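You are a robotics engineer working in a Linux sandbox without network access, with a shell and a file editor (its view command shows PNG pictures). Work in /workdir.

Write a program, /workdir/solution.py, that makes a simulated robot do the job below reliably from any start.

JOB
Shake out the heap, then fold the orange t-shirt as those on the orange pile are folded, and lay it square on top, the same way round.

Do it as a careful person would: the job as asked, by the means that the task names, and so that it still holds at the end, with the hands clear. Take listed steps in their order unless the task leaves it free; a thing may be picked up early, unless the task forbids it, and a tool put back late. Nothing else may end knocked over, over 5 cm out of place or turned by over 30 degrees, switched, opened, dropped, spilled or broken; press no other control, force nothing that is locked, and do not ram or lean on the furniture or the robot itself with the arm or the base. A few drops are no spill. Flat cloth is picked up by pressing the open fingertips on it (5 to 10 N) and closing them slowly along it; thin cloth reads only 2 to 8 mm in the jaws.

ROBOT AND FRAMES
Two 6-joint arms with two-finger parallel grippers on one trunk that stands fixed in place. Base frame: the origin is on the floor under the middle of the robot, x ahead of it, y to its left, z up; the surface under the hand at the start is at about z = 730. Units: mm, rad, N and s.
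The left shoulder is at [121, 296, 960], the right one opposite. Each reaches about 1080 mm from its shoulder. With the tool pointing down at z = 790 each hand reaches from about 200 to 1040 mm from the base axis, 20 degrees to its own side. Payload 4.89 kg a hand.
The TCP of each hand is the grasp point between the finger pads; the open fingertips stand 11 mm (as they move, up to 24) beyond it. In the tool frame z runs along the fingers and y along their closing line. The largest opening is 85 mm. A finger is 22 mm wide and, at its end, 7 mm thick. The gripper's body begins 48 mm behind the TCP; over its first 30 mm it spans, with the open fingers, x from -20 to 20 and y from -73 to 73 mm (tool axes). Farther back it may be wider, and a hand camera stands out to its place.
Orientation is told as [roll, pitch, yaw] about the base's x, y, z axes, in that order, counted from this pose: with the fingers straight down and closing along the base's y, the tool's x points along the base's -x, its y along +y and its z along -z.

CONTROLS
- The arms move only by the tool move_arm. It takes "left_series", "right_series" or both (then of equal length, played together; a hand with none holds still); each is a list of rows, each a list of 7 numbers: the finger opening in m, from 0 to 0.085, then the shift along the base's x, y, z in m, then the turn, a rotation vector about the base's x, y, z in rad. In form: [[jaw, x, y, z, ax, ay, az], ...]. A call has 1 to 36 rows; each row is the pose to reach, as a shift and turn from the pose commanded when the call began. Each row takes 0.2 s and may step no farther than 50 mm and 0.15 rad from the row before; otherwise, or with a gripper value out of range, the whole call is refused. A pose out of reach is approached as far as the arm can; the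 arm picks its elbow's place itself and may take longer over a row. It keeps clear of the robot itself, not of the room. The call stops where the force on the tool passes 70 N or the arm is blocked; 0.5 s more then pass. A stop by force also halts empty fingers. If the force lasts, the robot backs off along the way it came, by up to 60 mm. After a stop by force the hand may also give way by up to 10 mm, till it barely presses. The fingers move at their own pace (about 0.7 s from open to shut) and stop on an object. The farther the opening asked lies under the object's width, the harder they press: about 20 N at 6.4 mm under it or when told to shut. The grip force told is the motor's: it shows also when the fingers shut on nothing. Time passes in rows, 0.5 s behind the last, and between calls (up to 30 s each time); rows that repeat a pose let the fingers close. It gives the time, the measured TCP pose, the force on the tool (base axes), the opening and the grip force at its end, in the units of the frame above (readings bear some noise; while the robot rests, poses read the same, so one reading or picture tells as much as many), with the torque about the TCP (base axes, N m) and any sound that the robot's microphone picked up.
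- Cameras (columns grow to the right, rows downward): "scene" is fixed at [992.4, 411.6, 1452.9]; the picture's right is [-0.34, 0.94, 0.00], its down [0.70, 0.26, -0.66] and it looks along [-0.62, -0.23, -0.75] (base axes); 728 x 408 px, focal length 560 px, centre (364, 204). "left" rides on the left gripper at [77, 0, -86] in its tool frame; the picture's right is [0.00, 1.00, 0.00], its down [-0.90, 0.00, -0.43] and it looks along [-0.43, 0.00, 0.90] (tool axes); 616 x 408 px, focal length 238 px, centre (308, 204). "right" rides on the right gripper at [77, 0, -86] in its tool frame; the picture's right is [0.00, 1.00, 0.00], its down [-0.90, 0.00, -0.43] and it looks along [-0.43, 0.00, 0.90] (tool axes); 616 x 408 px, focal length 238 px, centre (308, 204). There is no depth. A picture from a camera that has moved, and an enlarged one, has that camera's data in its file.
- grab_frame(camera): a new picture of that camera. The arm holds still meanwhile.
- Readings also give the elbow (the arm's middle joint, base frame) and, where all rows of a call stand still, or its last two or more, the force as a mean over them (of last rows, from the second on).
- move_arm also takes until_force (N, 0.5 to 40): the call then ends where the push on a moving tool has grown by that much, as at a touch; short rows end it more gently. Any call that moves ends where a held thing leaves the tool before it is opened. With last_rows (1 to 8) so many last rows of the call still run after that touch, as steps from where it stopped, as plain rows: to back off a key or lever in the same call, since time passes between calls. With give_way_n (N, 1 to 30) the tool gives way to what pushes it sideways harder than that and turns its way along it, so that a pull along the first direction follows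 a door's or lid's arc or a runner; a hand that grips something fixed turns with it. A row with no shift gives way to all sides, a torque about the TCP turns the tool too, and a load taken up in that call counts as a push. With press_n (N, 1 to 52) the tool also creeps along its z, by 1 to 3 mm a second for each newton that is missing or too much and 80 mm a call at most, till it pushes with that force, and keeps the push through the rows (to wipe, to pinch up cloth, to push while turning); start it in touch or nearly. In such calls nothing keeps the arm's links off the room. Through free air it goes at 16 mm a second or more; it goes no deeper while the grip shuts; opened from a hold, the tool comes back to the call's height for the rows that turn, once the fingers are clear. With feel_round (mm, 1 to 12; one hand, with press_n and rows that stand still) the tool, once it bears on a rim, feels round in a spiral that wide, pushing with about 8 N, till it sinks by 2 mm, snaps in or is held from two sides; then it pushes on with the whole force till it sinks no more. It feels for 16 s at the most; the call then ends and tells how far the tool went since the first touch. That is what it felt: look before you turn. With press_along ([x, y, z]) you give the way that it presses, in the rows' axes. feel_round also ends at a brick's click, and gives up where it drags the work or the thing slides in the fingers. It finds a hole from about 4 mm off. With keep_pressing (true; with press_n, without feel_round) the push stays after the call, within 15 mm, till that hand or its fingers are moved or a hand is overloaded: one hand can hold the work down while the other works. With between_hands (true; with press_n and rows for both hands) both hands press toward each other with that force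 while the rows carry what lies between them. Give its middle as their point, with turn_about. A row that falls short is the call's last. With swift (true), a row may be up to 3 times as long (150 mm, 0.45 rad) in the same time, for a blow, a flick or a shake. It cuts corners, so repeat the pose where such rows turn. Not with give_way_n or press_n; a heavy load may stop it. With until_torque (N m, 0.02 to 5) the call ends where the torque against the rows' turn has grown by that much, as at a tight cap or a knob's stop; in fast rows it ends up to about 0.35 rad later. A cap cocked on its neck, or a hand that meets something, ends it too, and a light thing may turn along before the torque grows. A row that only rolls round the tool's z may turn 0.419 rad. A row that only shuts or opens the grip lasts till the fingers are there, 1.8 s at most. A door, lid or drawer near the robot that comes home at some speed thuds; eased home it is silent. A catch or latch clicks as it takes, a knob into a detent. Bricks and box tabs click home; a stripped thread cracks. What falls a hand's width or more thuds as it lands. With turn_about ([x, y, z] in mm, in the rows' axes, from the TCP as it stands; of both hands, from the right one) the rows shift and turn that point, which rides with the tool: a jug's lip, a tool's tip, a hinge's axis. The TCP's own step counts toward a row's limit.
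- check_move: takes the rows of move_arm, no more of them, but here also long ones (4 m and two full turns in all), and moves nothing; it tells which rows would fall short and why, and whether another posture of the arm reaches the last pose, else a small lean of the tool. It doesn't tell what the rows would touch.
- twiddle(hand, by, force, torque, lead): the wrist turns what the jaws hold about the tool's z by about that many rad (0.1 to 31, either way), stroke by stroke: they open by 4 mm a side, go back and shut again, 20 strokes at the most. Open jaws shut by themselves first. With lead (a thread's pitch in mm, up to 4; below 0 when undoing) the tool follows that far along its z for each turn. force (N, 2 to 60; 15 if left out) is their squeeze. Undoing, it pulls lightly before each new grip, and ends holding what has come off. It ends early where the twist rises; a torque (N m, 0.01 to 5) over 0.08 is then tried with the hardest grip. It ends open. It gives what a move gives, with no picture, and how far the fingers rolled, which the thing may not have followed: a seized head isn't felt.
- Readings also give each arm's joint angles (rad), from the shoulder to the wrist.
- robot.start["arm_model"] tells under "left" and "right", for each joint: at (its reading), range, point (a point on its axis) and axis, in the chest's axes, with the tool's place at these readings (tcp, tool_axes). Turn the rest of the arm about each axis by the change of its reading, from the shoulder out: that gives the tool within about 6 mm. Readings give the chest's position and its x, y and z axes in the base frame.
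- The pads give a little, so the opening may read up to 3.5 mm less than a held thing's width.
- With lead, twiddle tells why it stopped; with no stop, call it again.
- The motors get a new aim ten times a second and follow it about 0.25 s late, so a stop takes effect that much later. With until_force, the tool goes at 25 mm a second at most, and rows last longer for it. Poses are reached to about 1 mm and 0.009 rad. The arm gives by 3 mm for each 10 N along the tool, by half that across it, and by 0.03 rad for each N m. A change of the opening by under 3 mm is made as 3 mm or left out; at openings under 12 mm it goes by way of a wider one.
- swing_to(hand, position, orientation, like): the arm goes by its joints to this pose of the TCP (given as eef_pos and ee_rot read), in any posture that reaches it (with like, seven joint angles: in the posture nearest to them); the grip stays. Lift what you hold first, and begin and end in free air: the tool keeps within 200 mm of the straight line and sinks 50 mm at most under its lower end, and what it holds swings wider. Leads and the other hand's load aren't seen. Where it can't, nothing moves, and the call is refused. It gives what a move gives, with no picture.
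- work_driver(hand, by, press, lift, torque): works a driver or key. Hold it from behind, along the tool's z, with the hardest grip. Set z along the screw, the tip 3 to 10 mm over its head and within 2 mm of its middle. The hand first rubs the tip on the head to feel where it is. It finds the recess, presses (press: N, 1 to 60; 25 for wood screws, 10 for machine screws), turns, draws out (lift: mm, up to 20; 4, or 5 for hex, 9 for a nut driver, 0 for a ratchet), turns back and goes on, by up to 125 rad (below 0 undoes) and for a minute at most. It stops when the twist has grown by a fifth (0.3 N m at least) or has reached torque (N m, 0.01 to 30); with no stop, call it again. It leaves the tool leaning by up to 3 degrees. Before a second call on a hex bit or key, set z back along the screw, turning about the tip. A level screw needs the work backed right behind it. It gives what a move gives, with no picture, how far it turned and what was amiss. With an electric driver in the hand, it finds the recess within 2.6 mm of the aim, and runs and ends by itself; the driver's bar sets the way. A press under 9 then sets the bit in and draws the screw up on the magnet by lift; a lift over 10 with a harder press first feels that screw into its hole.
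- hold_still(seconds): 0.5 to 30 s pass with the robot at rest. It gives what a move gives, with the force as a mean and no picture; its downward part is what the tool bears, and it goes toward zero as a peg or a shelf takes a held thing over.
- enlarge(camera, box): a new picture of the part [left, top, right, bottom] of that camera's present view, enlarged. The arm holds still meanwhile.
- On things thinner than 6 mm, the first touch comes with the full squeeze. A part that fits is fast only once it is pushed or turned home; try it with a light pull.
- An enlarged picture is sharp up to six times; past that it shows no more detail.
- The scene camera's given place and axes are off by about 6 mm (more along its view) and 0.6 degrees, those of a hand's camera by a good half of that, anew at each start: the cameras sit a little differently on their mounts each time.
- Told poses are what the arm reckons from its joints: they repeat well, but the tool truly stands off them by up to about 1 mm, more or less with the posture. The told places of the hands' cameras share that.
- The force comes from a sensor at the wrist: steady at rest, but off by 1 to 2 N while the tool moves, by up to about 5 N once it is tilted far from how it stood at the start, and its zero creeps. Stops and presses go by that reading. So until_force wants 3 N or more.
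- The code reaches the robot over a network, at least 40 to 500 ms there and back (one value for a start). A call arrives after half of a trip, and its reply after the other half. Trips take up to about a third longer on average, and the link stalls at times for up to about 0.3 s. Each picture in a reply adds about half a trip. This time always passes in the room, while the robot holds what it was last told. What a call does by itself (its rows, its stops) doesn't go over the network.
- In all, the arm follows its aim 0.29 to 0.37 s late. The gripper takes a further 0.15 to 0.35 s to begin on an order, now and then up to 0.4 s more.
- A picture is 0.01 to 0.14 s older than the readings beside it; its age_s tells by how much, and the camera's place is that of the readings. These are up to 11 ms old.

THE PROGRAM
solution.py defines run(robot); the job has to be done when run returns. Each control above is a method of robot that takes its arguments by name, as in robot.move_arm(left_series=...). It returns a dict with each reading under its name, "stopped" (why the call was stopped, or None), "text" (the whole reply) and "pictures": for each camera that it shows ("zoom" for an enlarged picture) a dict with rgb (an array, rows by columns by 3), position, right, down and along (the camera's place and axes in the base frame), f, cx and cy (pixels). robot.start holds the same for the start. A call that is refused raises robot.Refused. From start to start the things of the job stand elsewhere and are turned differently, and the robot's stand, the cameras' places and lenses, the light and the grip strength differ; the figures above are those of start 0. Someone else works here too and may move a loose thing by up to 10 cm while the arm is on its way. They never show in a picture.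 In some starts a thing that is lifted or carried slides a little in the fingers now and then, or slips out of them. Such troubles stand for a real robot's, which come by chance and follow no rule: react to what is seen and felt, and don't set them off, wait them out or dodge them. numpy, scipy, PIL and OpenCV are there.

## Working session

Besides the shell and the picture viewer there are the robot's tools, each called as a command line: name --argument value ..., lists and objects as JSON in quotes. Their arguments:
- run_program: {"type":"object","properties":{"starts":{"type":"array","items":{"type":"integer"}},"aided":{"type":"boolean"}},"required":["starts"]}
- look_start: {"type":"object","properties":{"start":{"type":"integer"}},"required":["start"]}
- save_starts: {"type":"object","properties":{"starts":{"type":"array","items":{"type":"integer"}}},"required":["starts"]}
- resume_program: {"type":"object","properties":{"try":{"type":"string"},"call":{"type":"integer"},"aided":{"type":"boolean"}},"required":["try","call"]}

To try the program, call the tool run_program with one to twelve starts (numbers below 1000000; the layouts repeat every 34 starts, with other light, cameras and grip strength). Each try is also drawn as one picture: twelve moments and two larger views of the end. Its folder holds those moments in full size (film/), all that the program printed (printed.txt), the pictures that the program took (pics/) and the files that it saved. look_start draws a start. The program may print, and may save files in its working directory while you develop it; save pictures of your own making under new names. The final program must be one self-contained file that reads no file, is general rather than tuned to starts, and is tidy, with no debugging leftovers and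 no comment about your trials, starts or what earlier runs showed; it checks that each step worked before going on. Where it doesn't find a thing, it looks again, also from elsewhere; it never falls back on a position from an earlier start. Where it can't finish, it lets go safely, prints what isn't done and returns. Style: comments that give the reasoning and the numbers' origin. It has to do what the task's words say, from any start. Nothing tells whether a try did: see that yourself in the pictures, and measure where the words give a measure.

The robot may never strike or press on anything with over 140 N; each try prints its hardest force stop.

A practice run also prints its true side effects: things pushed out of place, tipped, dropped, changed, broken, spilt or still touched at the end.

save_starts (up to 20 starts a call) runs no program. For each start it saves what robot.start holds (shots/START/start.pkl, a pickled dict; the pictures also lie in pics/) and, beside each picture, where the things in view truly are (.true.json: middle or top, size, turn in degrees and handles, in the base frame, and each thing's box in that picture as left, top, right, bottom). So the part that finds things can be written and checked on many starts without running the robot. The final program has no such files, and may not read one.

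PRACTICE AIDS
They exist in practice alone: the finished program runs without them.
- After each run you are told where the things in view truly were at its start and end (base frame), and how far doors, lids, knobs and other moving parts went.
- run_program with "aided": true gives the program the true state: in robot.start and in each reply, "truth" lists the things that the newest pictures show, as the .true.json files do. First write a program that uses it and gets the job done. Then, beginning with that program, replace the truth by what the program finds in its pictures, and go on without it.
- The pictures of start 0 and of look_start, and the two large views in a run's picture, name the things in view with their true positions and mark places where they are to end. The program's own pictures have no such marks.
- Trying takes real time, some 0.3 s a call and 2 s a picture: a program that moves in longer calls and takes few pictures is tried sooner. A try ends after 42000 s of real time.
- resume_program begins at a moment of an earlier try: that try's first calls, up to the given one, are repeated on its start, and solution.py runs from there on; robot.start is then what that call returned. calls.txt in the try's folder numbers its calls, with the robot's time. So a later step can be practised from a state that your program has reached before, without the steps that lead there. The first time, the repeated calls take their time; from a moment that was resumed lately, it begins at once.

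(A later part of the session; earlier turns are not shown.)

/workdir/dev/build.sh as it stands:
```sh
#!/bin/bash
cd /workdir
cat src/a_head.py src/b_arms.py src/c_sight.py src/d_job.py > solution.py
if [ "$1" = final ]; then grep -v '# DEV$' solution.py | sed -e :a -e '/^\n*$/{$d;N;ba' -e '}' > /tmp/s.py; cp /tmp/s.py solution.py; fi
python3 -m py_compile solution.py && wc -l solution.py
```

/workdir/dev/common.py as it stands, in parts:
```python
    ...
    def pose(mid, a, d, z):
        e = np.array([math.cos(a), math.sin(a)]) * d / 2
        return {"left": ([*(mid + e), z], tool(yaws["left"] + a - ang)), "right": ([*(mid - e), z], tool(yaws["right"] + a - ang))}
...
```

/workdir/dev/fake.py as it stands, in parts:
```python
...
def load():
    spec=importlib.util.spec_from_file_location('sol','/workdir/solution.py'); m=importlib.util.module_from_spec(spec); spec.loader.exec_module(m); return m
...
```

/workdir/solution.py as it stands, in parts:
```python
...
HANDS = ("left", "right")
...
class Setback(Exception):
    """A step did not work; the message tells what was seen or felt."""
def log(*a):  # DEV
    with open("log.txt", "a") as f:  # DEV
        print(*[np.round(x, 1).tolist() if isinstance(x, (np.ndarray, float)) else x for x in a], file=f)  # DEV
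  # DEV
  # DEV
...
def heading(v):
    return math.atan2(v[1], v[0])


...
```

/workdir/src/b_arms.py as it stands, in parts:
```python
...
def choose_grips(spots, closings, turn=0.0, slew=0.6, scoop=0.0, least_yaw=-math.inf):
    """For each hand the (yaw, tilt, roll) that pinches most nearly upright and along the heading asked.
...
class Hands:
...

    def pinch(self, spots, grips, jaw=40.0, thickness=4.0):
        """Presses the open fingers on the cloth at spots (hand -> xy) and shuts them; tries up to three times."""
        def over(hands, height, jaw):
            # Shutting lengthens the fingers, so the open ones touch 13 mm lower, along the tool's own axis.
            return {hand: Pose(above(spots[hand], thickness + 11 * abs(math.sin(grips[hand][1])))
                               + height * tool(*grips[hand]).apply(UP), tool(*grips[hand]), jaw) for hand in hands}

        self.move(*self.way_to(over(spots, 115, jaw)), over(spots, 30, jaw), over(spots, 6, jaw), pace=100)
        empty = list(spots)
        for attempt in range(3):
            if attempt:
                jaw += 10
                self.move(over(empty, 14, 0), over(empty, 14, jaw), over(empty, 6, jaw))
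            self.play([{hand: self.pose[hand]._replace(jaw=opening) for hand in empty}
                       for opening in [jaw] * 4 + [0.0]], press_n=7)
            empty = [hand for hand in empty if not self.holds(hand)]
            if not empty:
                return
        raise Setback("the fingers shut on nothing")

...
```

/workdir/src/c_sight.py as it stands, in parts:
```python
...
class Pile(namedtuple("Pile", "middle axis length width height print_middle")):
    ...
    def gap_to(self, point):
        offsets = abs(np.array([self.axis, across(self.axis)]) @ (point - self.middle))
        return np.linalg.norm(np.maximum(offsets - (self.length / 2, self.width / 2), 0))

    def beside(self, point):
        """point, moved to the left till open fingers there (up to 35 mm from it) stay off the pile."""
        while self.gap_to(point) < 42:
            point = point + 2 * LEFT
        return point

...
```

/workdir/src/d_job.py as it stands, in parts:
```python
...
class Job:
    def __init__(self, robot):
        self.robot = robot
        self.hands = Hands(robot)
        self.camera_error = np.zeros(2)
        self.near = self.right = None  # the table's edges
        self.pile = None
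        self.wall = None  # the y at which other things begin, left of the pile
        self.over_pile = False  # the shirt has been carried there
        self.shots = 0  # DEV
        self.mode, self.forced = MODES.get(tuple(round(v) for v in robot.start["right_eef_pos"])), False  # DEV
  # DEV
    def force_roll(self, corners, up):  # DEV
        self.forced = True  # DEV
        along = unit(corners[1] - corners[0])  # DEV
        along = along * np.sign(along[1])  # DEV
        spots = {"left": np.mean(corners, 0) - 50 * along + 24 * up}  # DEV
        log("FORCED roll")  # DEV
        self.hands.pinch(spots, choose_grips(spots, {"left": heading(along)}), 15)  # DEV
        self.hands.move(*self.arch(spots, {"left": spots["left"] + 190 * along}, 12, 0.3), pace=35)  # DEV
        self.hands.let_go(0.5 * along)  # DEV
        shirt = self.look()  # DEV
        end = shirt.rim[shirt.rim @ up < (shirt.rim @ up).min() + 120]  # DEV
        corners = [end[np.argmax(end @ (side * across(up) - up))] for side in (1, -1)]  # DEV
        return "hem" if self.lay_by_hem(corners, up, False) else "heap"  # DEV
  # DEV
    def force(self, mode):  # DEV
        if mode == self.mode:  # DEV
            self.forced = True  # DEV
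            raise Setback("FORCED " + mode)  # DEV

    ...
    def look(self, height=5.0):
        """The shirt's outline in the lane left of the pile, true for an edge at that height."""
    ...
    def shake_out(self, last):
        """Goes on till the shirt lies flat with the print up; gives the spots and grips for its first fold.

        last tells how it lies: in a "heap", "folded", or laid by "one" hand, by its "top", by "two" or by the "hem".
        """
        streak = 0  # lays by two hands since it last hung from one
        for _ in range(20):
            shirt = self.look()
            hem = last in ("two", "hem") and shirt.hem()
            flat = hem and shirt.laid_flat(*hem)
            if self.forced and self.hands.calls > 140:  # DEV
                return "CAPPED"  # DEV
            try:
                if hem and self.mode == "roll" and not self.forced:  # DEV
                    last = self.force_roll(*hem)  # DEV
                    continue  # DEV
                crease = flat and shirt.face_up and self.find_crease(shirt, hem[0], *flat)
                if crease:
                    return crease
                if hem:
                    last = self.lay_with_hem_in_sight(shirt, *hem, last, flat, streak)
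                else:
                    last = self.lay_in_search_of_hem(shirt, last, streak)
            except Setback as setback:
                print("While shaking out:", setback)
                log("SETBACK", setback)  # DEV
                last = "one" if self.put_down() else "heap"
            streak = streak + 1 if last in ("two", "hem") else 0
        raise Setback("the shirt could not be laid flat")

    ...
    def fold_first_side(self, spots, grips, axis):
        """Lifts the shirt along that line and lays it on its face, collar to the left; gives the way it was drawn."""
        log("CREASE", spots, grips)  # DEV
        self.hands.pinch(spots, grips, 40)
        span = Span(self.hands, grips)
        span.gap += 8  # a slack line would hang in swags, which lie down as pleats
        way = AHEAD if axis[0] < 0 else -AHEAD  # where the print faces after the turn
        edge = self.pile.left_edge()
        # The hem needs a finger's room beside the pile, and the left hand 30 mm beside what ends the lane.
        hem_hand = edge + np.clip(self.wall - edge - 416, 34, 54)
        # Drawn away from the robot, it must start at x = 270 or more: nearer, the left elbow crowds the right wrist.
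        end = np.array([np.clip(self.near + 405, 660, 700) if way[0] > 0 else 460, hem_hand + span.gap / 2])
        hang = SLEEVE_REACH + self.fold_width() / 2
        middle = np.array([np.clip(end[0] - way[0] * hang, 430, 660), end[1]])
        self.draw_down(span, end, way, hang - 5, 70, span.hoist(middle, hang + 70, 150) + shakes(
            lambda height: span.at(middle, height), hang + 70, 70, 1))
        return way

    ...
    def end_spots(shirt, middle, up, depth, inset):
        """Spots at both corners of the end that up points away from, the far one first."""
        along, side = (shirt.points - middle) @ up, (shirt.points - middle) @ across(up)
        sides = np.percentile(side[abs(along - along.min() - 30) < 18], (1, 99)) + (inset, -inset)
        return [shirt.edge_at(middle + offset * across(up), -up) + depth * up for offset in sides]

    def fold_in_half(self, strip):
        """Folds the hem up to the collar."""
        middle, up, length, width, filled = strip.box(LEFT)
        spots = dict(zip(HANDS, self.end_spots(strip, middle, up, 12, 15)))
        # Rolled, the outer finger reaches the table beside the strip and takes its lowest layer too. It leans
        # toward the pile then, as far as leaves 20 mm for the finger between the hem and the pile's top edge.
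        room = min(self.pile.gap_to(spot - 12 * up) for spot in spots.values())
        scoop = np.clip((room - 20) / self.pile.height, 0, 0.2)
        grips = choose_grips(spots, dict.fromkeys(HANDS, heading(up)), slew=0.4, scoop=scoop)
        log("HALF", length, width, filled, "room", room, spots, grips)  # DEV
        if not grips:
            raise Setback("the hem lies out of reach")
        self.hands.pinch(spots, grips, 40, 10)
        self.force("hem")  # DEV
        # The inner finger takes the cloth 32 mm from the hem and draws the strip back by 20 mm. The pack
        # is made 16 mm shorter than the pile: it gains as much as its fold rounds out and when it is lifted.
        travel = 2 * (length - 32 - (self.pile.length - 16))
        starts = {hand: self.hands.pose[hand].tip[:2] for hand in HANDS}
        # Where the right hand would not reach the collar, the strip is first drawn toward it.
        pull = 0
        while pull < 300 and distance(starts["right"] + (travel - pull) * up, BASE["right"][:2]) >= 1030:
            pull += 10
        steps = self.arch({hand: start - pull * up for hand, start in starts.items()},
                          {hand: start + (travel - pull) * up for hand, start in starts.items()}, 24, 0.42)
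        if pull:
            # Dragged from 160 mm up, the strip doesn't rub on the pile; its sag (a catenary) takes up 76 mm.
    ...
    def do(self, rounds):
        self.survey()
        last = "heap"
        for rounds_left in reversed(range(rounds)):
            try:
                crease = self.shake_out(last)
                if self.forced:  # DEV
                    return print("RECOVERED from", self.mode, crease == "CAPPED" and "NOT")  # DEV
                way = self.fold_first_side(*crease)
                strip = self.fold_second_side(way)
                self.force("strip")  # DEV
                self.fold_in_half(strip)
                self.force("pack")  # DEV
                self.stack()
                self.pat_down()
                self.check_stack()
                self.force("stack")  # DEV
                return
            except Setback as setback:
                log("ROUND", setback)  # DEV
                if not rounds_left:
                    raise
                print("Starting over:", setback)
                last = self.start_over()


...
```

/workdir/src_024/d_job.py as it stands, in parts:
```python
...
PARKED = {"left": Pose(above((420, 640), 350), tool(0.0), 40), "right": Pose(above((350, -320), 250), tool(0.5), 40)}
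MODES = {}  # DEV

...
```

View /workdir/view/a.png

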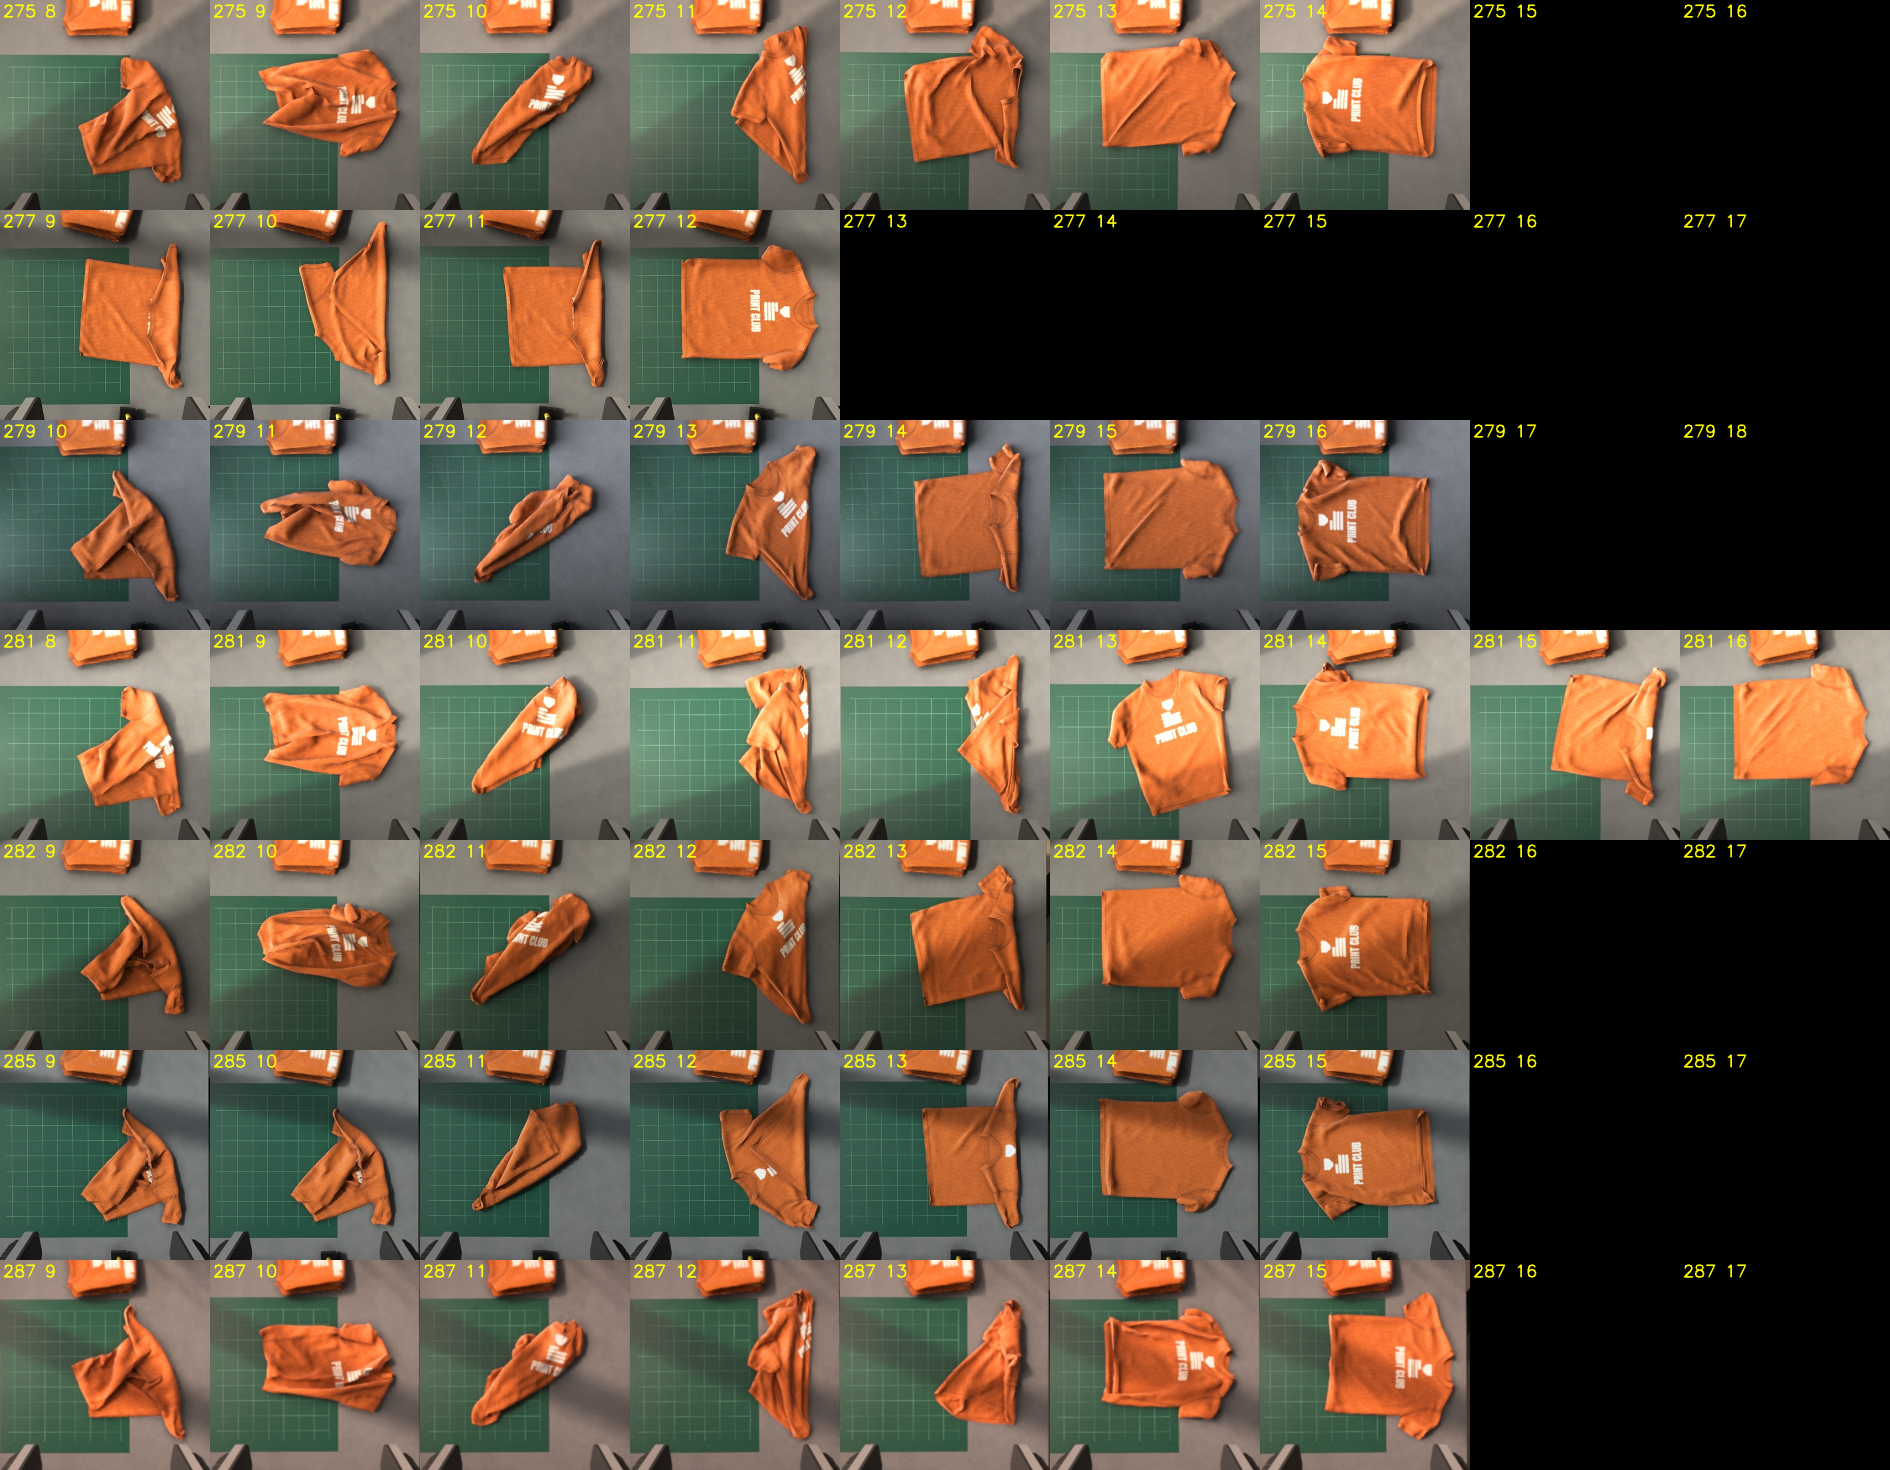

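```bash
cd /workdir; python3 - <<'E'
p='src/d_job.py'; s=open(p).read()
def rep(a,b):
    global s
    assert s.count(a)==1,a
    s=s.replace(a,b)
rep("""        # The hem needs a finger's room beside the pile, and the left hand 30 mm beside what ends the lane.
        hem_hand = edge + np.clip(self.wall - edge - 416, 34, 54)
""","""        # The hem comes to lie up to 36 mm beyond its hand, and wants 40 more to be pinched beside the pile. The left
        # hand keeps 30 mm from what ends the lane; drawn away from the robot, it passes high over that and needs less.
        hem_hand = edge + np.clip(self.wall - edge - 416, 54 if way[0] > 0 else 34, 76)
""")
old=s[s.index("        spots = dict(zip(HANDS, self.end_spots(strip, middle, up, 12, 15)))"):s.index("        starts = {hand: self.hands.pose[hand].tip[:2] for hand in HANDS}")]
rep(old,"""        # The outer finger stands 8 mm beside the hem and keeps 18 mm, its own thickness and some, from the pile's
        # outline. Where that room lacks, it stands on the hem instead. What is to spare first goes to rolling the
        # hand, so that this finger reaches the table and takes the lowest layer too, then to a second try's wider jaws.
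        spare = min(self.pile.gap_to(corner) for corner in self.end_spots(strip, middle, up, 0, 15)) - 26
        depth = 12 + max(-spare, 0)
        scoop = np.clip(spare / self.pile.height, 0, 0.2)
        spots = dict(zip(HANDS, self.end_spots(strip, middle, up, depth, 15)))
        grips = choose_grips(spots, dict.fromkeys(HANDS, heading(up)), slew=0.4, scoop=scoop)
        log("HALF", length, width, filled, "room", spare + 26, spots, grips)  # DEV
        if not grips:
            raise Setback("the hem lies out of reach")
        self.hands.pinch(spots, grips, 40, 10, widen=np.clip(spare - scoop * self.pile.height, 0, 10))
        self.force("hem")  # DEV
        # The inner finger takes the cloth 20 mm farther in and draws the strip back by as much. The pack
        # is made 16 mm shorter than the pile: it gains as much as its fold rounds out and when it is lifted.
        travel = 2 * (length - depth - 20 - (self.pile.length - 16))
""")
# drop the practice hooks for rolling
i=s.index("    def force_roll"); j=s.index("    def force(self, mode)"); s=s[:i]+s[j:]
rep("""            if self.forced and self.hands.calls > 140:  # DEV
                return "CAPPED"  # DEV
""","")
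rep("""                if hem and self.mode == "roll" and not self.forced:  # DEV
                    last = self.force_roll(*hem)  # DEV
                    continue  # DEV
""","")
rep(""", crease == "CAPPED" and "NOT")""",")")
import re
s=re.sub(r"MODES = \{.*\}  # DEV","MODES = {}  # DEV",s)
open(p,'w').write(s)

p='src/b_arms.py'; s=open(p).read()
rep('''    def pinch(self, spots, grips, jaw=40.0, thickness=4.0):
        """Presses the open fingers on the cloth at spots (hand -> xy) and shuts them; tries up to three times."""''',
'''    def pinch(self, spots, grips, jaw=40.0, thickness=4.0, widen=10.0):
        """Presses the open fingers on the cloth at spots (hand -> xy) and shuts them; three tries, each wider."""''')
rep("jaw += 10","jaw += widen")
open(p,'w').write(s)

p='src/c_sight.py'; s=open(p).read()
rep('''till open fingers there (up to 35 mm from it) stay off the pile."""
        while self.gap_to(point) < 42:''','''till open fingers there (up to 30 mm from it, and 18 thick) stay off the pile."""
        while self.gap_to(point) < 48:''')
open(p,'w').write(s)
E
bash dev/build.sh final; awk 'length>120' solution.py; bash dev/build.sh; nproc
for s in 274 288 296; do grep -B1 "^FINAL" runs/026_start$s/log.txt | cut -c1-200; python3 - $s <<'E'
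import sys,pickle,glob,numpy as np,math
d='runs/026_start'+sys.argv[1]; n=int(glob.glob(d+'/views*.pkl')[0][-6:-4]); p=pickle.load(open(f'{d}/p{n:02d}.pkl','rb'))
T=p['truth']; sh=[t for t in T if t['name']=='orange t-shirt'][0]; top=max((t for t in T if t['name'].startswith('folded')),key=lambda t:t['centre'][2])
a=math.radians(top['yaw']+90); u=np.array([math.cos(a),math.sin(a)]); o=np.array(sh['neck'][:2])-top['centre'][:2]; print('  neck along',(o@u).round(),'across',(o@[-u[1],u[0]]).round())
E
done
```

```text
1085 solution.py
1160 solution.py
2
picture 15 [([[639.0, 101.0, 773.0], [649.0, 37.0, 773.0], [591.0, 133.0, 781.0], [608.0, 16.0, 799.0]], [677.0, 78.0, 773.0], 0.25, 812.0)]
FINAL overhang far, left, near, right [-3.0, -3.0, 4.3, -0.3] print shift [2.5, 3.2] bulge 3.3 5816
  neck along 95.0 across -4.0
picture 14 [([[652.0, 44.0, 774.0], [655.0, -53.0, 776.0], [614.0, 39.0, 782.0], [638.0, -63.0, 795.0]], [692.0, 23.0, 773.0], 0.26, 814.0)]
FINAL overhang far, left, near, right [5.2, 1.2, 4.8, 5.1] print shift [23.3, 3.3] bulge 5.6 7708
  neck along 104.0 across 12.0
picture 14 [([[715.0, 40.0, 782.0], [673.0, -52.0, 773.0], [652.0, 47.0, 785.0], [662.0, -59.0, 794.0]], [729.0, 5.0, 770.0], 0.27, 806.0)]
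FINAL overhang far, left, near, right [14.6, 12.0, -4.2, 2.5] print shift [22.7, 10.5] bulge 7.4 6408
  neck along 117.0 across 18.0
```

```bash
cd /workdir; seq 0 33 | timeout 560 xargs -P $(nproc) -n 1 python3 dev/t1.py q > /tmp/t1.txt 2>&1; wc -l /tmp/t1.txt; grep -v "| rel" /tmp/t1.txt | cut -c1-400; grep -o -E "^[0-9]+ face \w+|(crease|side|half|stack) l[0-9.]+ e-?[0-9]+ r[0-9.]+" /tmp/t1.txt | paste - - - - - | sort -n | head -70
```

```text
68 /tmp/t1.txt
0 face False	crease l0.8 e53 r1.2	side l0.5 e99 r2.3	half l0.7 e99 r1.1	stack l0.7 e99 r1.9
0 face True	crease l0.4 e59 r2.7	side l0.4 e99 r2.4	half l0.7 e99 r1.1	stack l0.7 e99 r1.9
1 face False	crease l0.9 e55 r1.1	side l0.5 e99 r2.2	half l0.7 e99 r1.1	stack l0.7 e99 r2.0
1 face True	crease l0.5 e55 r2.8	side l0.5 e99 r2.5	half l0.7 e99 r1.1	stack l0.7 e99 r2.0
2 face False	crease l0.9 e55 r1.1	side l0.5 e99 r2.2	half l0.7 e99 r1.1	stack l0.7 e99 r2.0
2 face True	crease l0.5 e55 r2.7	side l0.5 e99 r2.5	half l0.7 e99 r1.1	stack l0.7 e99 r2.0
3 face False	crease l0.8 e52 r1.2	side l0.5 e99 r2.3	half l0.7 e99 r1.1	stack l0.7 e99 r2.0
3 face True	crease l0.4 e62 r2.7	side l0.4 e99 r2.4	half l0.7 e99 r1.1	stack l0.7 e99 r2.0
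4 face False	crease l0.9 e60 r1.2	side l0.5 e99 r1.3	half l0.7 e99 r1.1	stack l0.7 e99 r2.6
4 face True	crease l0.5 e49 r2.7	side l0.5 e99 r2.4	half l0.7 e99 r1.1	stack l0.8 e99 r2.6
5 face False	crease l0.9 e49 r1.2	side l0.5 e99 r2.3	half l0.7 e99 r1.1	stack l0.7 e99 r1.8
5 face True	crease l0.5 e53 r2.7	side l0.5 e99 r2.4	half l0.7 e99 r1.1	stack l0.7 e99 r1.8
6 face False	crease l0.7 e52 r1.3	side l0.5 e99 r2.2	half l0.6 e99 r1.0	stack l0.6 e99 r1.9
6 face True	crease l0.4 e99 r2.5	side l0.4 e99 r2.3	half l0.6 e99 r1.0	stack l0.6 e99 r1.9
7 face False	crease l0.8 e54 r1.2	side l0.5 e99 r2.2	half l0.8 e99 r1.1	stack l0.8 e99 r2.1
7 face True	crease l0.4 e68 r2.7	side l0.4 e99 r2.4	half l0.8 e99 r1.1	stack l0.8 e99 r2.1
8 face False	crease l0.9 e54 r1.2	side l0.5 e99 r2.3	half l0.7 e99 r1.1	stack l0.7 e99 r2.1
8 face True	crease l0.4 e48 r2.7	side l0.4 e99 r2.4	half l0.7 e99 r1.1	stack l0.7 e99 r2.1
9 face False	crease l0.9 e56 r1.2	side l0.5 e99 r2.2	half l0.7 e99 r1.1	stack l0.7 e99 r2.4
9 face True	crease l0.4 e57 r2.7	side l0.5 e99 r2.4	half l0.7 e99 r1.1	stack l0.7 e99 r2.4
10 face False	crease l0.9 e48 r1.2	side l0.5 e99 r2.3	half l0.8 e99 r1.1	stack l0.8 e99 r1.9
10 face True	crease l0.5 e50 r2.7	side l0.5 e99 r2.4	half l0.7 e99 r1.1	stack l0.7 e99 r1.9
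11 face False	crease l0.9 e52 r1.2	side l0.5 e99 r1.3	half l0.7 e99 r1.1	stack l0.7 e99 r2.5
11 face True	crease l0.5 e75 r2.6	side l0.5 e99 r2.4	half l0.7 e99 r1.1	stack l0.8 e99 r2.5
12 face False	crease l0.8 e53 r1.3	side l0.5 e99 r1.3	half l0.8 e99 r1.1	stack l0.8 e99 r2.5
12 face True	crease l0.5 e72 r2.6	side l0.5 e99 r2.4	half l0.7 e99 r1.1	stack l0.7 e99 r2.5
13 face False	crease l0.9 e56 r1.1	side l0.5 e99 r2.3	half l0.7 e99 r1.1	stack l0.7 e99 r1.8
13 face True	crease l0.5 e48 r2.7	side l0.5 e99 r2.4	half l0.7 e99 r1.1	stack l0.7 e99 r1.8
14 face False	crease l0.9 e53 r1.2	side l0.5 e99 r2.3	half l0.7 e99 r1.1	stack l0.7 e99 r2.1
14 face True	crease l0.5 e48 r2.7	side l0.5 e99 r2.4	half l0.7 e99 r1.1	stack l0.7 e99 r2.1
15 face False	crease l0.9 e62 r1.2	side l0.5 e99 r2.3	half l0.8 e99 r1.1	stack l0.8 e99 r2.1
15 face True	crease l0.5 e52 r2.7	side l0.5 e99 r2.4	half l0.8 e99 r1.1	stack l0.8 e99 r2.1
16 face False	crease l0.9 e54 r1.2	side l0.5 e99 r2.3	half l0.7 e99 r1.1	stack l0.7 e99 r2.3
16 face True	crease l0.5 e49 r2.7	side l0.5 e99 r2.4	half l0.8 e99 r1.1	stack l0.8 e99 r2.2
17 face False	crease l0.9 e59 r1.1	side l0.5 e99 r1.2	half l0.7 e99 r1.1	stack l0.7 e99 r2.5
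17 face True	crease l0.5 e51 r2.8	side l0.5 e99 r2.5	half l0.7 e99 r1.1	stack l0.7 e99 r2.5
18 face False	crease l0.9 e57 r1.1	side l0.5 e99 r2.3	half l0.7 e99 r1.1	stack l0.7 e99 r2.0
18 face True	crease l0.4 e49 r2.8	side l0.4 e99 r2.4	half l0.7 e99 r1.1	stack l0.7 e99 r2.0
19 face False	crease l1.0 e58 r1.1	side l0.5 e99 r2.2	half l0.7 e99 r1.1	stack l0.7 e99 r1.8
19 face True	crease l0.5 e50 r2.8	side l0.5 e99 r2.5	half l0.7 e99 r1.1	stack l0.7 e99 r1.8
20 face False	crease l0.9 e61 r1.2	side l0.5 e99 r2.3	half l0.7 e99 r1.1	stack l0.7 e99 r1.8
20 face True	crease l0.5 e50 r2.7	side l0.5 e99 r2.4	half l0.7 e99 r1.1	stack l0.7 e99 r1.8
21 face False	crease l0.8 e49 r1.2	side l0.5 e99 r2.3	half l0.7 e99 r1.1	stack l0.7 e99 r1.9
21 face True	crease l0.5 e48 r2.7	side l0.5 e99 r2.4	half l0.7 e99 r1.1	stack l0.7 e99 r1.9
22 face False	crease l0.9 e58 r1.1	side l0.5 e99 r2.3	half l0.8 e99 r1.1	stack l0.8 e99 r1.8
22 face True	crease l0.5 e51 r2.7	side l0.5 e99 r2.4	half l0.7 e99 r1.1	stack l0.7 e99 r1.8
23 face False	crease l0.9 e50 r1.2	side l0.5 e99 r2.3	half l0.7 e99 r1.1	stack l0.7 e99 r1.8
23 face True	crease l0.4 e54 r2.7	side l0.4 e99 r2.4	half l0.7 e99 r1.1	stack l0.7 e99 r1.8
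24 face False	crease l0.8 e53 r1.2	side l0.5 e99 r2.3	half l0.7 e99 r1.1	stack l0.7 e99 r1.9
24 face True	crease l0.4 e79 r2.6	side l0.4 e99 r2.4	half l0.7 e99 r1.1	stack l0.7 e99 r1.9
25 face False	crease l0.6 e50 r1.3	side l0.5 e99 r2.2	half l0.5 e99 r1.0	stack l0.6 e99 r2.0
25 face True	crease l0.4 e99 r2.5	side l0.4 e99 r2.3	half l0.6 e99 r1.0	stack l0.7 e99 r2.0
26 face False	crease l0.9 e51 r1.2	side l0.5 e99 r2.3	half l0.7 e99 r1.1	stack l0.7 e99 r2.5
26 face True	crease l0.5 e58 r2.7	side l0.4 e99 r2.4	half l0.7 e99 r1.1	stack l0.7 e99 r2.5
27 face False	crease l0.9 e52 r1.2	side l0.5 e99 r2.3	half l0.7 e99 r1.1	stack l0.7 e99 r2.1
27 face True	crease l0.5 e51 r2.7	side l0.5 e99 r2.4	half l0.8 e99 r1.1	stack l0.8 e99 r2.1
28 face False	crease l1.0 e56 r1.1	side l0.5 e99 r2.2	half l0.7 e99 r1.1	stack l0.8 e99 r2.6
28 face True	crease l0.5 e48 r2.8	side l0.5 e99 r2.5	half l0.7 e99 r1.1	stack l0.8 e99 r2.6
29 face False	crease l0.9 e49 r1.2	side l0.5 e99 r2.3	half l0.7 e99 r1.1	stack l0.7 e99 r1.8
29 face True	crease l0.5 e54 r2.7	side l0.5 e99 r2.4	half l0.8 e99 r1.1	stack l0.8 e99 r1.8
30 face False	crease l0.9 e51 r1.2	side l0.5 e99 r2.3	half l0.7 e99 r1.1	stack l0.7 e99 r2.4
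30 face True	crease l0.5 e48 r2.8	side l0.5 e99 r2.4	half l0.8 e99 r1.1	stack l0.8 e99 r2.4
31 face False	crease l0.9 e60 r1.2	side l0.5 e99 r2.3	half l0.7 e99 r1.1	stack l0.7 e99 r1.8
31 face True	crease l0.5 e51 r2.7	side l0.5 e99 r2.4	half l0.7 e99 r1.1	stack l0.7 e99 r1.8
32 face False	crease l0.6 e54 r1.3	side l0.5 e99 r2.2	half l0.6 e99 r1.0	stack l0.6 e99 r2.0
32 face True	crease l0.5 e99 r2.5	side l0.4 e99 r2.3	half l0.5 e99 r1.0	stack l0.5 e99 r2.0
33 face False	crease l0.9 e53 r1.2	side l0.5 e99 r2.3	half l0.7 e99 r1.1	stack l0.7 e99 r1.9
33 face True	crease l0.4 e50 r2.7	side l0.4 e99 r2.4	half l0.7 e99 r1.1	stack l0.7 e99 r1.9
```

```bash
cd /workdir; python3 - <<'E'
p='src/d_job.py'; s=open(p).read()
def rep(a,b):
    global s
    assert s.count(a)==1,a
    s=s.replace(a,b)
rep("""        self.over_pile = False  # the shirt has been carried there
""","""        self.over_pile = False  # the shirt has been carried there
        self.lays_left = 40  # shaking out takes 4 to 9, and may be needed again after a spoilt fold
""")
rep("""        for _ in range(20):
            shirt = self.look()
""","""        while self.lays_left:
            self.lays_left -= 1
            shirt = self.look()
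""")
rep("""                if not rounds_left:
""","""                if not rounds_left or self.lays_left < 6:
""")
open(p,'w').write(s)
E
bash dev/build.sh; timeout 200 python3 dev/t1.py q 12 28 2>&1 | cut -c1-330; bash dev/build.sh final; awk 'length>120' solution.py; python3 -m pyflakes solution.py 2>&1 | head; grep -n -E "DEV|pickle|log\(|force\(|MODES|truth" solution.py; sed -n '/^class Job/,$p' solution.py | sed -n '1,12p;95,160p'; sed -n '/def fold_first_side/,/def fold_second_side/p;/def fold_in_half/,/# ---.*stacking/p;/def check_stack/,$p' solution.py
```

```text
1162 solution.py
12 face True survey l0.4 e99 r2.0| look l0.4 e99 r1.9| one l0.3 e99 r1.1| two l0.4 e99 r1.7| hemfind l0.0 e99 r0.0| hem l0.4 e99 r1.0| top l0.5 e99 r1.3| flat l0.5 e99 r1.3| crease l0.5 e72 r2.6| side l0.5 e99 r2.4| half l0.7 e99 r1.1| stack l0.7 e99 r2.5| pat l0.6 e99 r2.3| rel [-77. -26.] T 159
12 face False survey l0.4 e99 r2.0| look l0.4 e99 r1.9| one l0.3 e99 r1.1| two l0.4 e99 r1.7| hemfind l0.0 e99 r0.0| hem l1.1 e99 r1.3| onetop l0.4 e99 r1.6| flat l0.4 e99 r1.1| crease l0.8 e53 r1.3| side l0.5 e99 r1.3| half l0.8 e99 r1.1| stack l0.8 e99 r2.5| pat l0.6 e99 r2.3| rel [-77. -26.] T 154
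28 face True survey l0.4 e99 r1.9| look l0.4 e99 r1.8| one l0.3 e99 r1.3| two l0.5 e99 r1.8| hemfind l0.0 e99 r0.0| hem l0.5 e80 r1.1| top l0.5 e99 r1.5| flat l0.5 e99 r1.5| crease l0.5 e48 r2.8| side l0.5 e99 r2.5| half l0.7 e99 r1.1| stack l0.8 e99 r2.6| pat l0.6 e99 r2.3| rel [-73. -31.] T 160
28 face False survey l0.4 e99 r1.9| look l0.4 e99 r1.8| one l0.3 e99 r1.3| two l0.5 e99 r1.8| hemfind l0.0 e99 r0.0| hem l1.2 e99 r1.2| onetop l0.3 e99 r2.6| flat l0.4 e99 r1.9| crease l1.0 e56 r1.1| side l0.5 e99 r2.2| half l0.7 e99 r1.1| stack l0.8 e99 r2.6| pat l0.6 e99 r2.3| rel [-73. -31.] T 155
1087 solution.py
python3.13: No module named pyflakes
393:    level = np.log(rgb + 10)
411:        self.shade = np.where(inner, np.log(rgb[1] + 10), 0)
583:        turned, usual = (np.log(colours(self.picture(place, WIDE_BOX, yaw), 0)[1][window] + 10)
class Job:
    def __init__(self, robot):
        self.robot = robot
        self.hands = Hands(robot)
        self.camera_error = np.zeros(2)
        self.near = self.right = None  # the table's edges
        self.pile = None
        self.wall = None  # the y at which other things begin, left of the pile
        self.over_pile = False  # the shirt has been carried there
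        self.lays_left = 40  # shaking out takes 4 to 9, and may be needed again after a spoilt fold

    # ------------------------------------------------------------ looking
        raise Setback("the shirt was not found on the table")

    def pile_has_moved(self, picture):
        """Whether anything but plain cloth shows where the pile's top was, outside its print."""
        rgb = colours(picture, self.pile.height)
        plain = self.pile._replace(height=0).hides(picture, 0, -14) & (distance(GRID, self.pile.print_middle) > 75)
        return (plain & (rgb.sum(0) > 0) & ~is_orange(*rgb)).sum() * CELL ** 2 > 1200

    def find_wall(self, picture):
        """Where the lane ends on the left: at what is much darker than the table, or blue."""
        r, g, b = rgb = colours(picture, 0)
        edge = self.pile.left_edge()
        searched = (abs(GRID[..., 0] - picture["position"][0]) < 250) & (GRID[..., 1] > edge + 400) & (rgb.sum(0) > 0)
        grey = np.median(rgb.max(0)[searched])
        thing = searched & ((rgb.max(0) < 0.3 * grey) & ~is_orange(r, g, b) | (b > 1.5 * r) & (b > 1.2 * g))
        return GRID[ndimage.binary_opening(thing, iterations=4)][:, 1].min(initial=edge + 520)

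    # ------------------------------------------------------------ shaking out

    def shake_out(self, last):
        """Goes on till the shirt lies flat with the print up; gives the spots and grips for its first fold.

        last tells how it lies: in a "heap", "folded", or laid by "one" hand, by its "top", by "two" or by the "hem".
        """
        streak = 0  # lays by two hands since it last hung from one
        while self.lays_left:
            self.lays_left -= 1
            shirt = self.look()
            hem = last in ("two", "hem") and shirt.hem()
            flat = hem and shirt.laid_flat(*hem)
            try:
                crease = flat and shirt.face_up and self.find_crease(shirt, hem[0], *flat)
                if crease:
                    return crease
                if hem:
                    last = self.lay_with_hem_in_sight(shirt, *hem, last, flat, streak)
                else:
                    last = self.lay_in_search_of_hem(shirt, last, streak)
            except Setback as setback:
                print("While shaking out:", setback)
                last = "one" if self.put_down() else "heap"
            streak = streak + 1 if last in ("two", "hem") else 0
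        raise Setback("the shirt could not be laid flat")

    def lay_in_search_of_hem(self, shirt, last, streak):
        tips = self.two_corners(shirt, last, streak)
        if tips is not None and self.lay_by_corners(shirt, tips):
            return "two"
        if last == "folded":
            # Its collar lies to the left. At the other end, the folds would pass for the hem's corners.
            self.lay_by_one(shirt, self.pile.middle)
            return "top"
        self.lay_by_one(shirt, self.one_hand_way()[1] if last in ("one", "top") else shirt.points.mean(0))
        return "one"

    def lay_with_hem_in_sight(self, shirt, corners, up, last, flat, streak):
        hem_middle = np.mean(corners, 0)
        if streak < 8:
            # Laid by its sleeves, the shirt has its shoulders hanging over the print: no telling which side is up.
            if (flat or last == "two") and self.lay_by_hem(corners, up, bool(flat) and not shirt.face_up):
                return "hem"
            # The body is a tube. Pinched beside its seams, it stays rolled round till it hangs from a sleeve again.
            sleeves = [shirt.extreme(side * across(up) + 0.4 * up) for side in (1, -1)]
            depth = (np.mean(sleeves, 0) - hem_middle) @ up
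            if distance(*sleeves) > SHIRT_WIDTH + 20 and self.lay_by_corners(shirt, sleeves, depth + 10):
                return "two"
    def fold_first_side(self, spots, grips, axis):
        """Lifts the shirt along that line and lays it on its face, collar to the left; gives the way it was drawn."""
        self.hands.pinch(spots, grips, 40)
        span = Span(self.hands, grips)
        span.gap += 8  # a slack line would hang in swags, which lie down as pleats
        way = AHEAD if axis[0] < 0 else -AHEAD  # where the print faces after the turn
        edge = self.pile.left_edge()
        # The hem comes to lie up to 36 mm beyond its hand, and wants 40 more to be pinched beside the pile. The left
        # hand keeps 30 mm from what ends the lane; drawn away from the robot, it passes high over that and needs less.
        hem_hand = edge + np.clip(self.wall - edge - 416, 54 if way[0] > 0 else 34, 76)
        # Drawn away from the robot, it must start at x = 270 or more: nearer, the left elbow crowds the right wrist.
        end = np.array([np.clip(self.near + 405, 660, 700) if way[0] > 0 else 460, hem_hand + span.gap / 2])
        hang = SLEEVE_REACH + self.fold_width() / 2
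        middle = np.array([np.clip(end[0] - way[0] * hang, 430, 660), end[1]])
        self.draw_down(span, end, way, hang - 5, 70, span.hoist(middle, hang + 70, 150) + shakes(
            lambda height: span.at(middle, height), hang + 70, 70, 1))
        return way

    def fold_second_side(self, way):
    def fold_in_half(self, strip):
        """Folds the hem up to the collar."""
        middle, up, length, width, filled = strip.box(LEFT)
        # The outer finger stands 8 mm beside the hem and keeps 18 mm, its own thickness and some, from the pile's
        # outline. Where that room lacks, it stands on the hem instead. What is to spare first goes to rolling the
        # hand, so that this finger reaches the table and takes the lowest layer too, then to a second try's wider jaws.
        spare = min(self.pile.gap_to(corner) for corner in self.end_spots(strip, middle, up, 0, 15)) - 26
        depth = 12 + max(-spare, 0)
        scoop = np.clip(spare / self.pile.height, 0, 0.2)
        spots = dict(zip(HANDS, self.end_spots(strip, middle, up, depth, 15)))
        grips = choose_grips(spots, dict.fromkeys(HANDS, heading(up)), slew=0.4, scoop=scoop)
        if not grips:
            raise Setback("the hem lies out of reach")
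        self.hands.pinch(spots, grips, 40, 10, widen=np.clip(spare - scoop * self.pile.height, 0, 10))
        # The inner finger takes the cloth 20 mm farther in and draws the strip back by as much. The pack
        # is made 16 mm shorter than the pile: it gains as much as its fold rounds out and when it is lifted.
        travel = 2 * (length - depth - 20 - (self.pile.length - 16))
        starts = {hand: self.hands.pose[hand].tip[:2] for hand in HANDS}
        # Where the right hand would not reach the collar, the strip is first drawn toward it.
        pull = 0
        while pull < 300 and distance(starts["right"] + (travel - pull) * up, BASE["right"][:2]) >= 1030:
            pull += 10
        steps = self.arch({hand: start - pull * up for hand, start in starts.items()},
                          {hand: start + (travel - pull) * up for hand, start in starts.items()}, 24, 0.42)
        if pull:
            # Dragged from 160 mm up, the strip doesn't rub on the pile; its sag (a catenary) takes up 76 mm.
            steps[:1] = [{hand: Pose(above(start + shift * up, height)) for hand, start in starts.items()}
                         for shift, height in ((max(18 - pull, 0), 60), (76 - pull, 160))]
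        steps[0] = {hand: pose._replace(rot=tool(*grips[hand][:2])) for hand, pose in steps[0].items()}  # unrolled
        self.hands.carry(*steps, {}, pace=38)
        self.hands.let_go(0.5 * up)

    # ------------------------------------------------------------ stacking
    def check_stack(self):
        """Raises Setback unless the shirt keeps within the pile's outline, its print where the pile's was."""
        pile = self.pile
        found = self.outlines(self.pile_picture(pile), pile.height + 12)
        if not found or not found[0].face_up:
            raise Setback("no print shows on the pile")
        shirt, frame = found[0], np.array([pile.axis, across(pile.axis)])
        rim = (shirt.rim - pile.middle) @ frame.T
        overhang = np.array([rim.max(0), -rim.min(0)]) - np.array([pile.length, pile.width]) / 2
        shift = frame @ (shirt.print.mean(0) - pile.print_middle)
        sides = rim[abs(rim[:, 0]) < pile.length / 2 - 30, 1]
        bulge = max((side.max() - np.median(side) for side in (sides[sides > 0], -sides[sides < 0]) if len(side)),
                    default=math.inf)
        # The job allows 25 mm in size and edges and 15 mm for what sticks out. The pile's outline lacks 4 mm all
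        # round (its lower edges) and hides as much of a flap. An edge that falls short shows only by the print,
        # which a new pack's round fold shifts by 16 mm toward the collar.
        if overhang.sum(0).max() > 27 or overhang.max() > 22 or any(abs(shift - (16, 0)) > (18, 22)) or bulge > 12:
            raise Setback("the shirt does not lie square on the pile")

    def start_over(self):
        """Brings the shirt of a spoilt fold back to the lane, from the hands or from the pile; tells how it lies."""
        pile, over_pile, self.over_pile = self.pile, self.over_pile, False
        if self.put_down():
            return "one"
        # A shoulder holds front and back together, so it comes first. Lifted by its chest, the body may roll round.
        for along, side in ((75, 50), (-30, 0)) if over_pile else ():
            spot = pile.middle + along * pile.axis + side * across(pile.axis)
            try:
                if self.lay_by_spot(spot, pile.axis, 40, pile.height + 20):
                    return "top"
            except Setback:
                if self.put_down():
                    return "one"
        return "folded"

    def do(self, rounds):
        self.survey()
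        last = "heap"
        for rounds_left in reversed(range(rounds)):
            try:
                crease = self.shake_out(last)
                way = self.fold_first_side(*crease)
                strip = self.fold_second_side(way)
                self.fold_in_half(strip)
                self.stack()
                self.pat_down()
                self.check_stack()
                return
            except Setback as setback:
                if not rounds_left or self.lays_left < 6:
                    raise
                print("Starting over:", setback)
                last = self.start_over()


def run(robot):
    job = Job(robot)
    try:
        job.do(rounds=4)
        print("Done: the shirt lies folded on the pile.")
    except (Setback, robot.Refused) as setback:
        with suppress(robot.Refused):
            job.put_down()
        print("Not done: the shirt is not folded neatly on the pile, because", setback)
```

```bash
cd /workdir; mkdir -p src_027; cp src/*.py solution.py src_027/; md5sum solution.py
```

```text
c4abde7d50b53db027a7a0ce8dd6e4e0  solution.py
```

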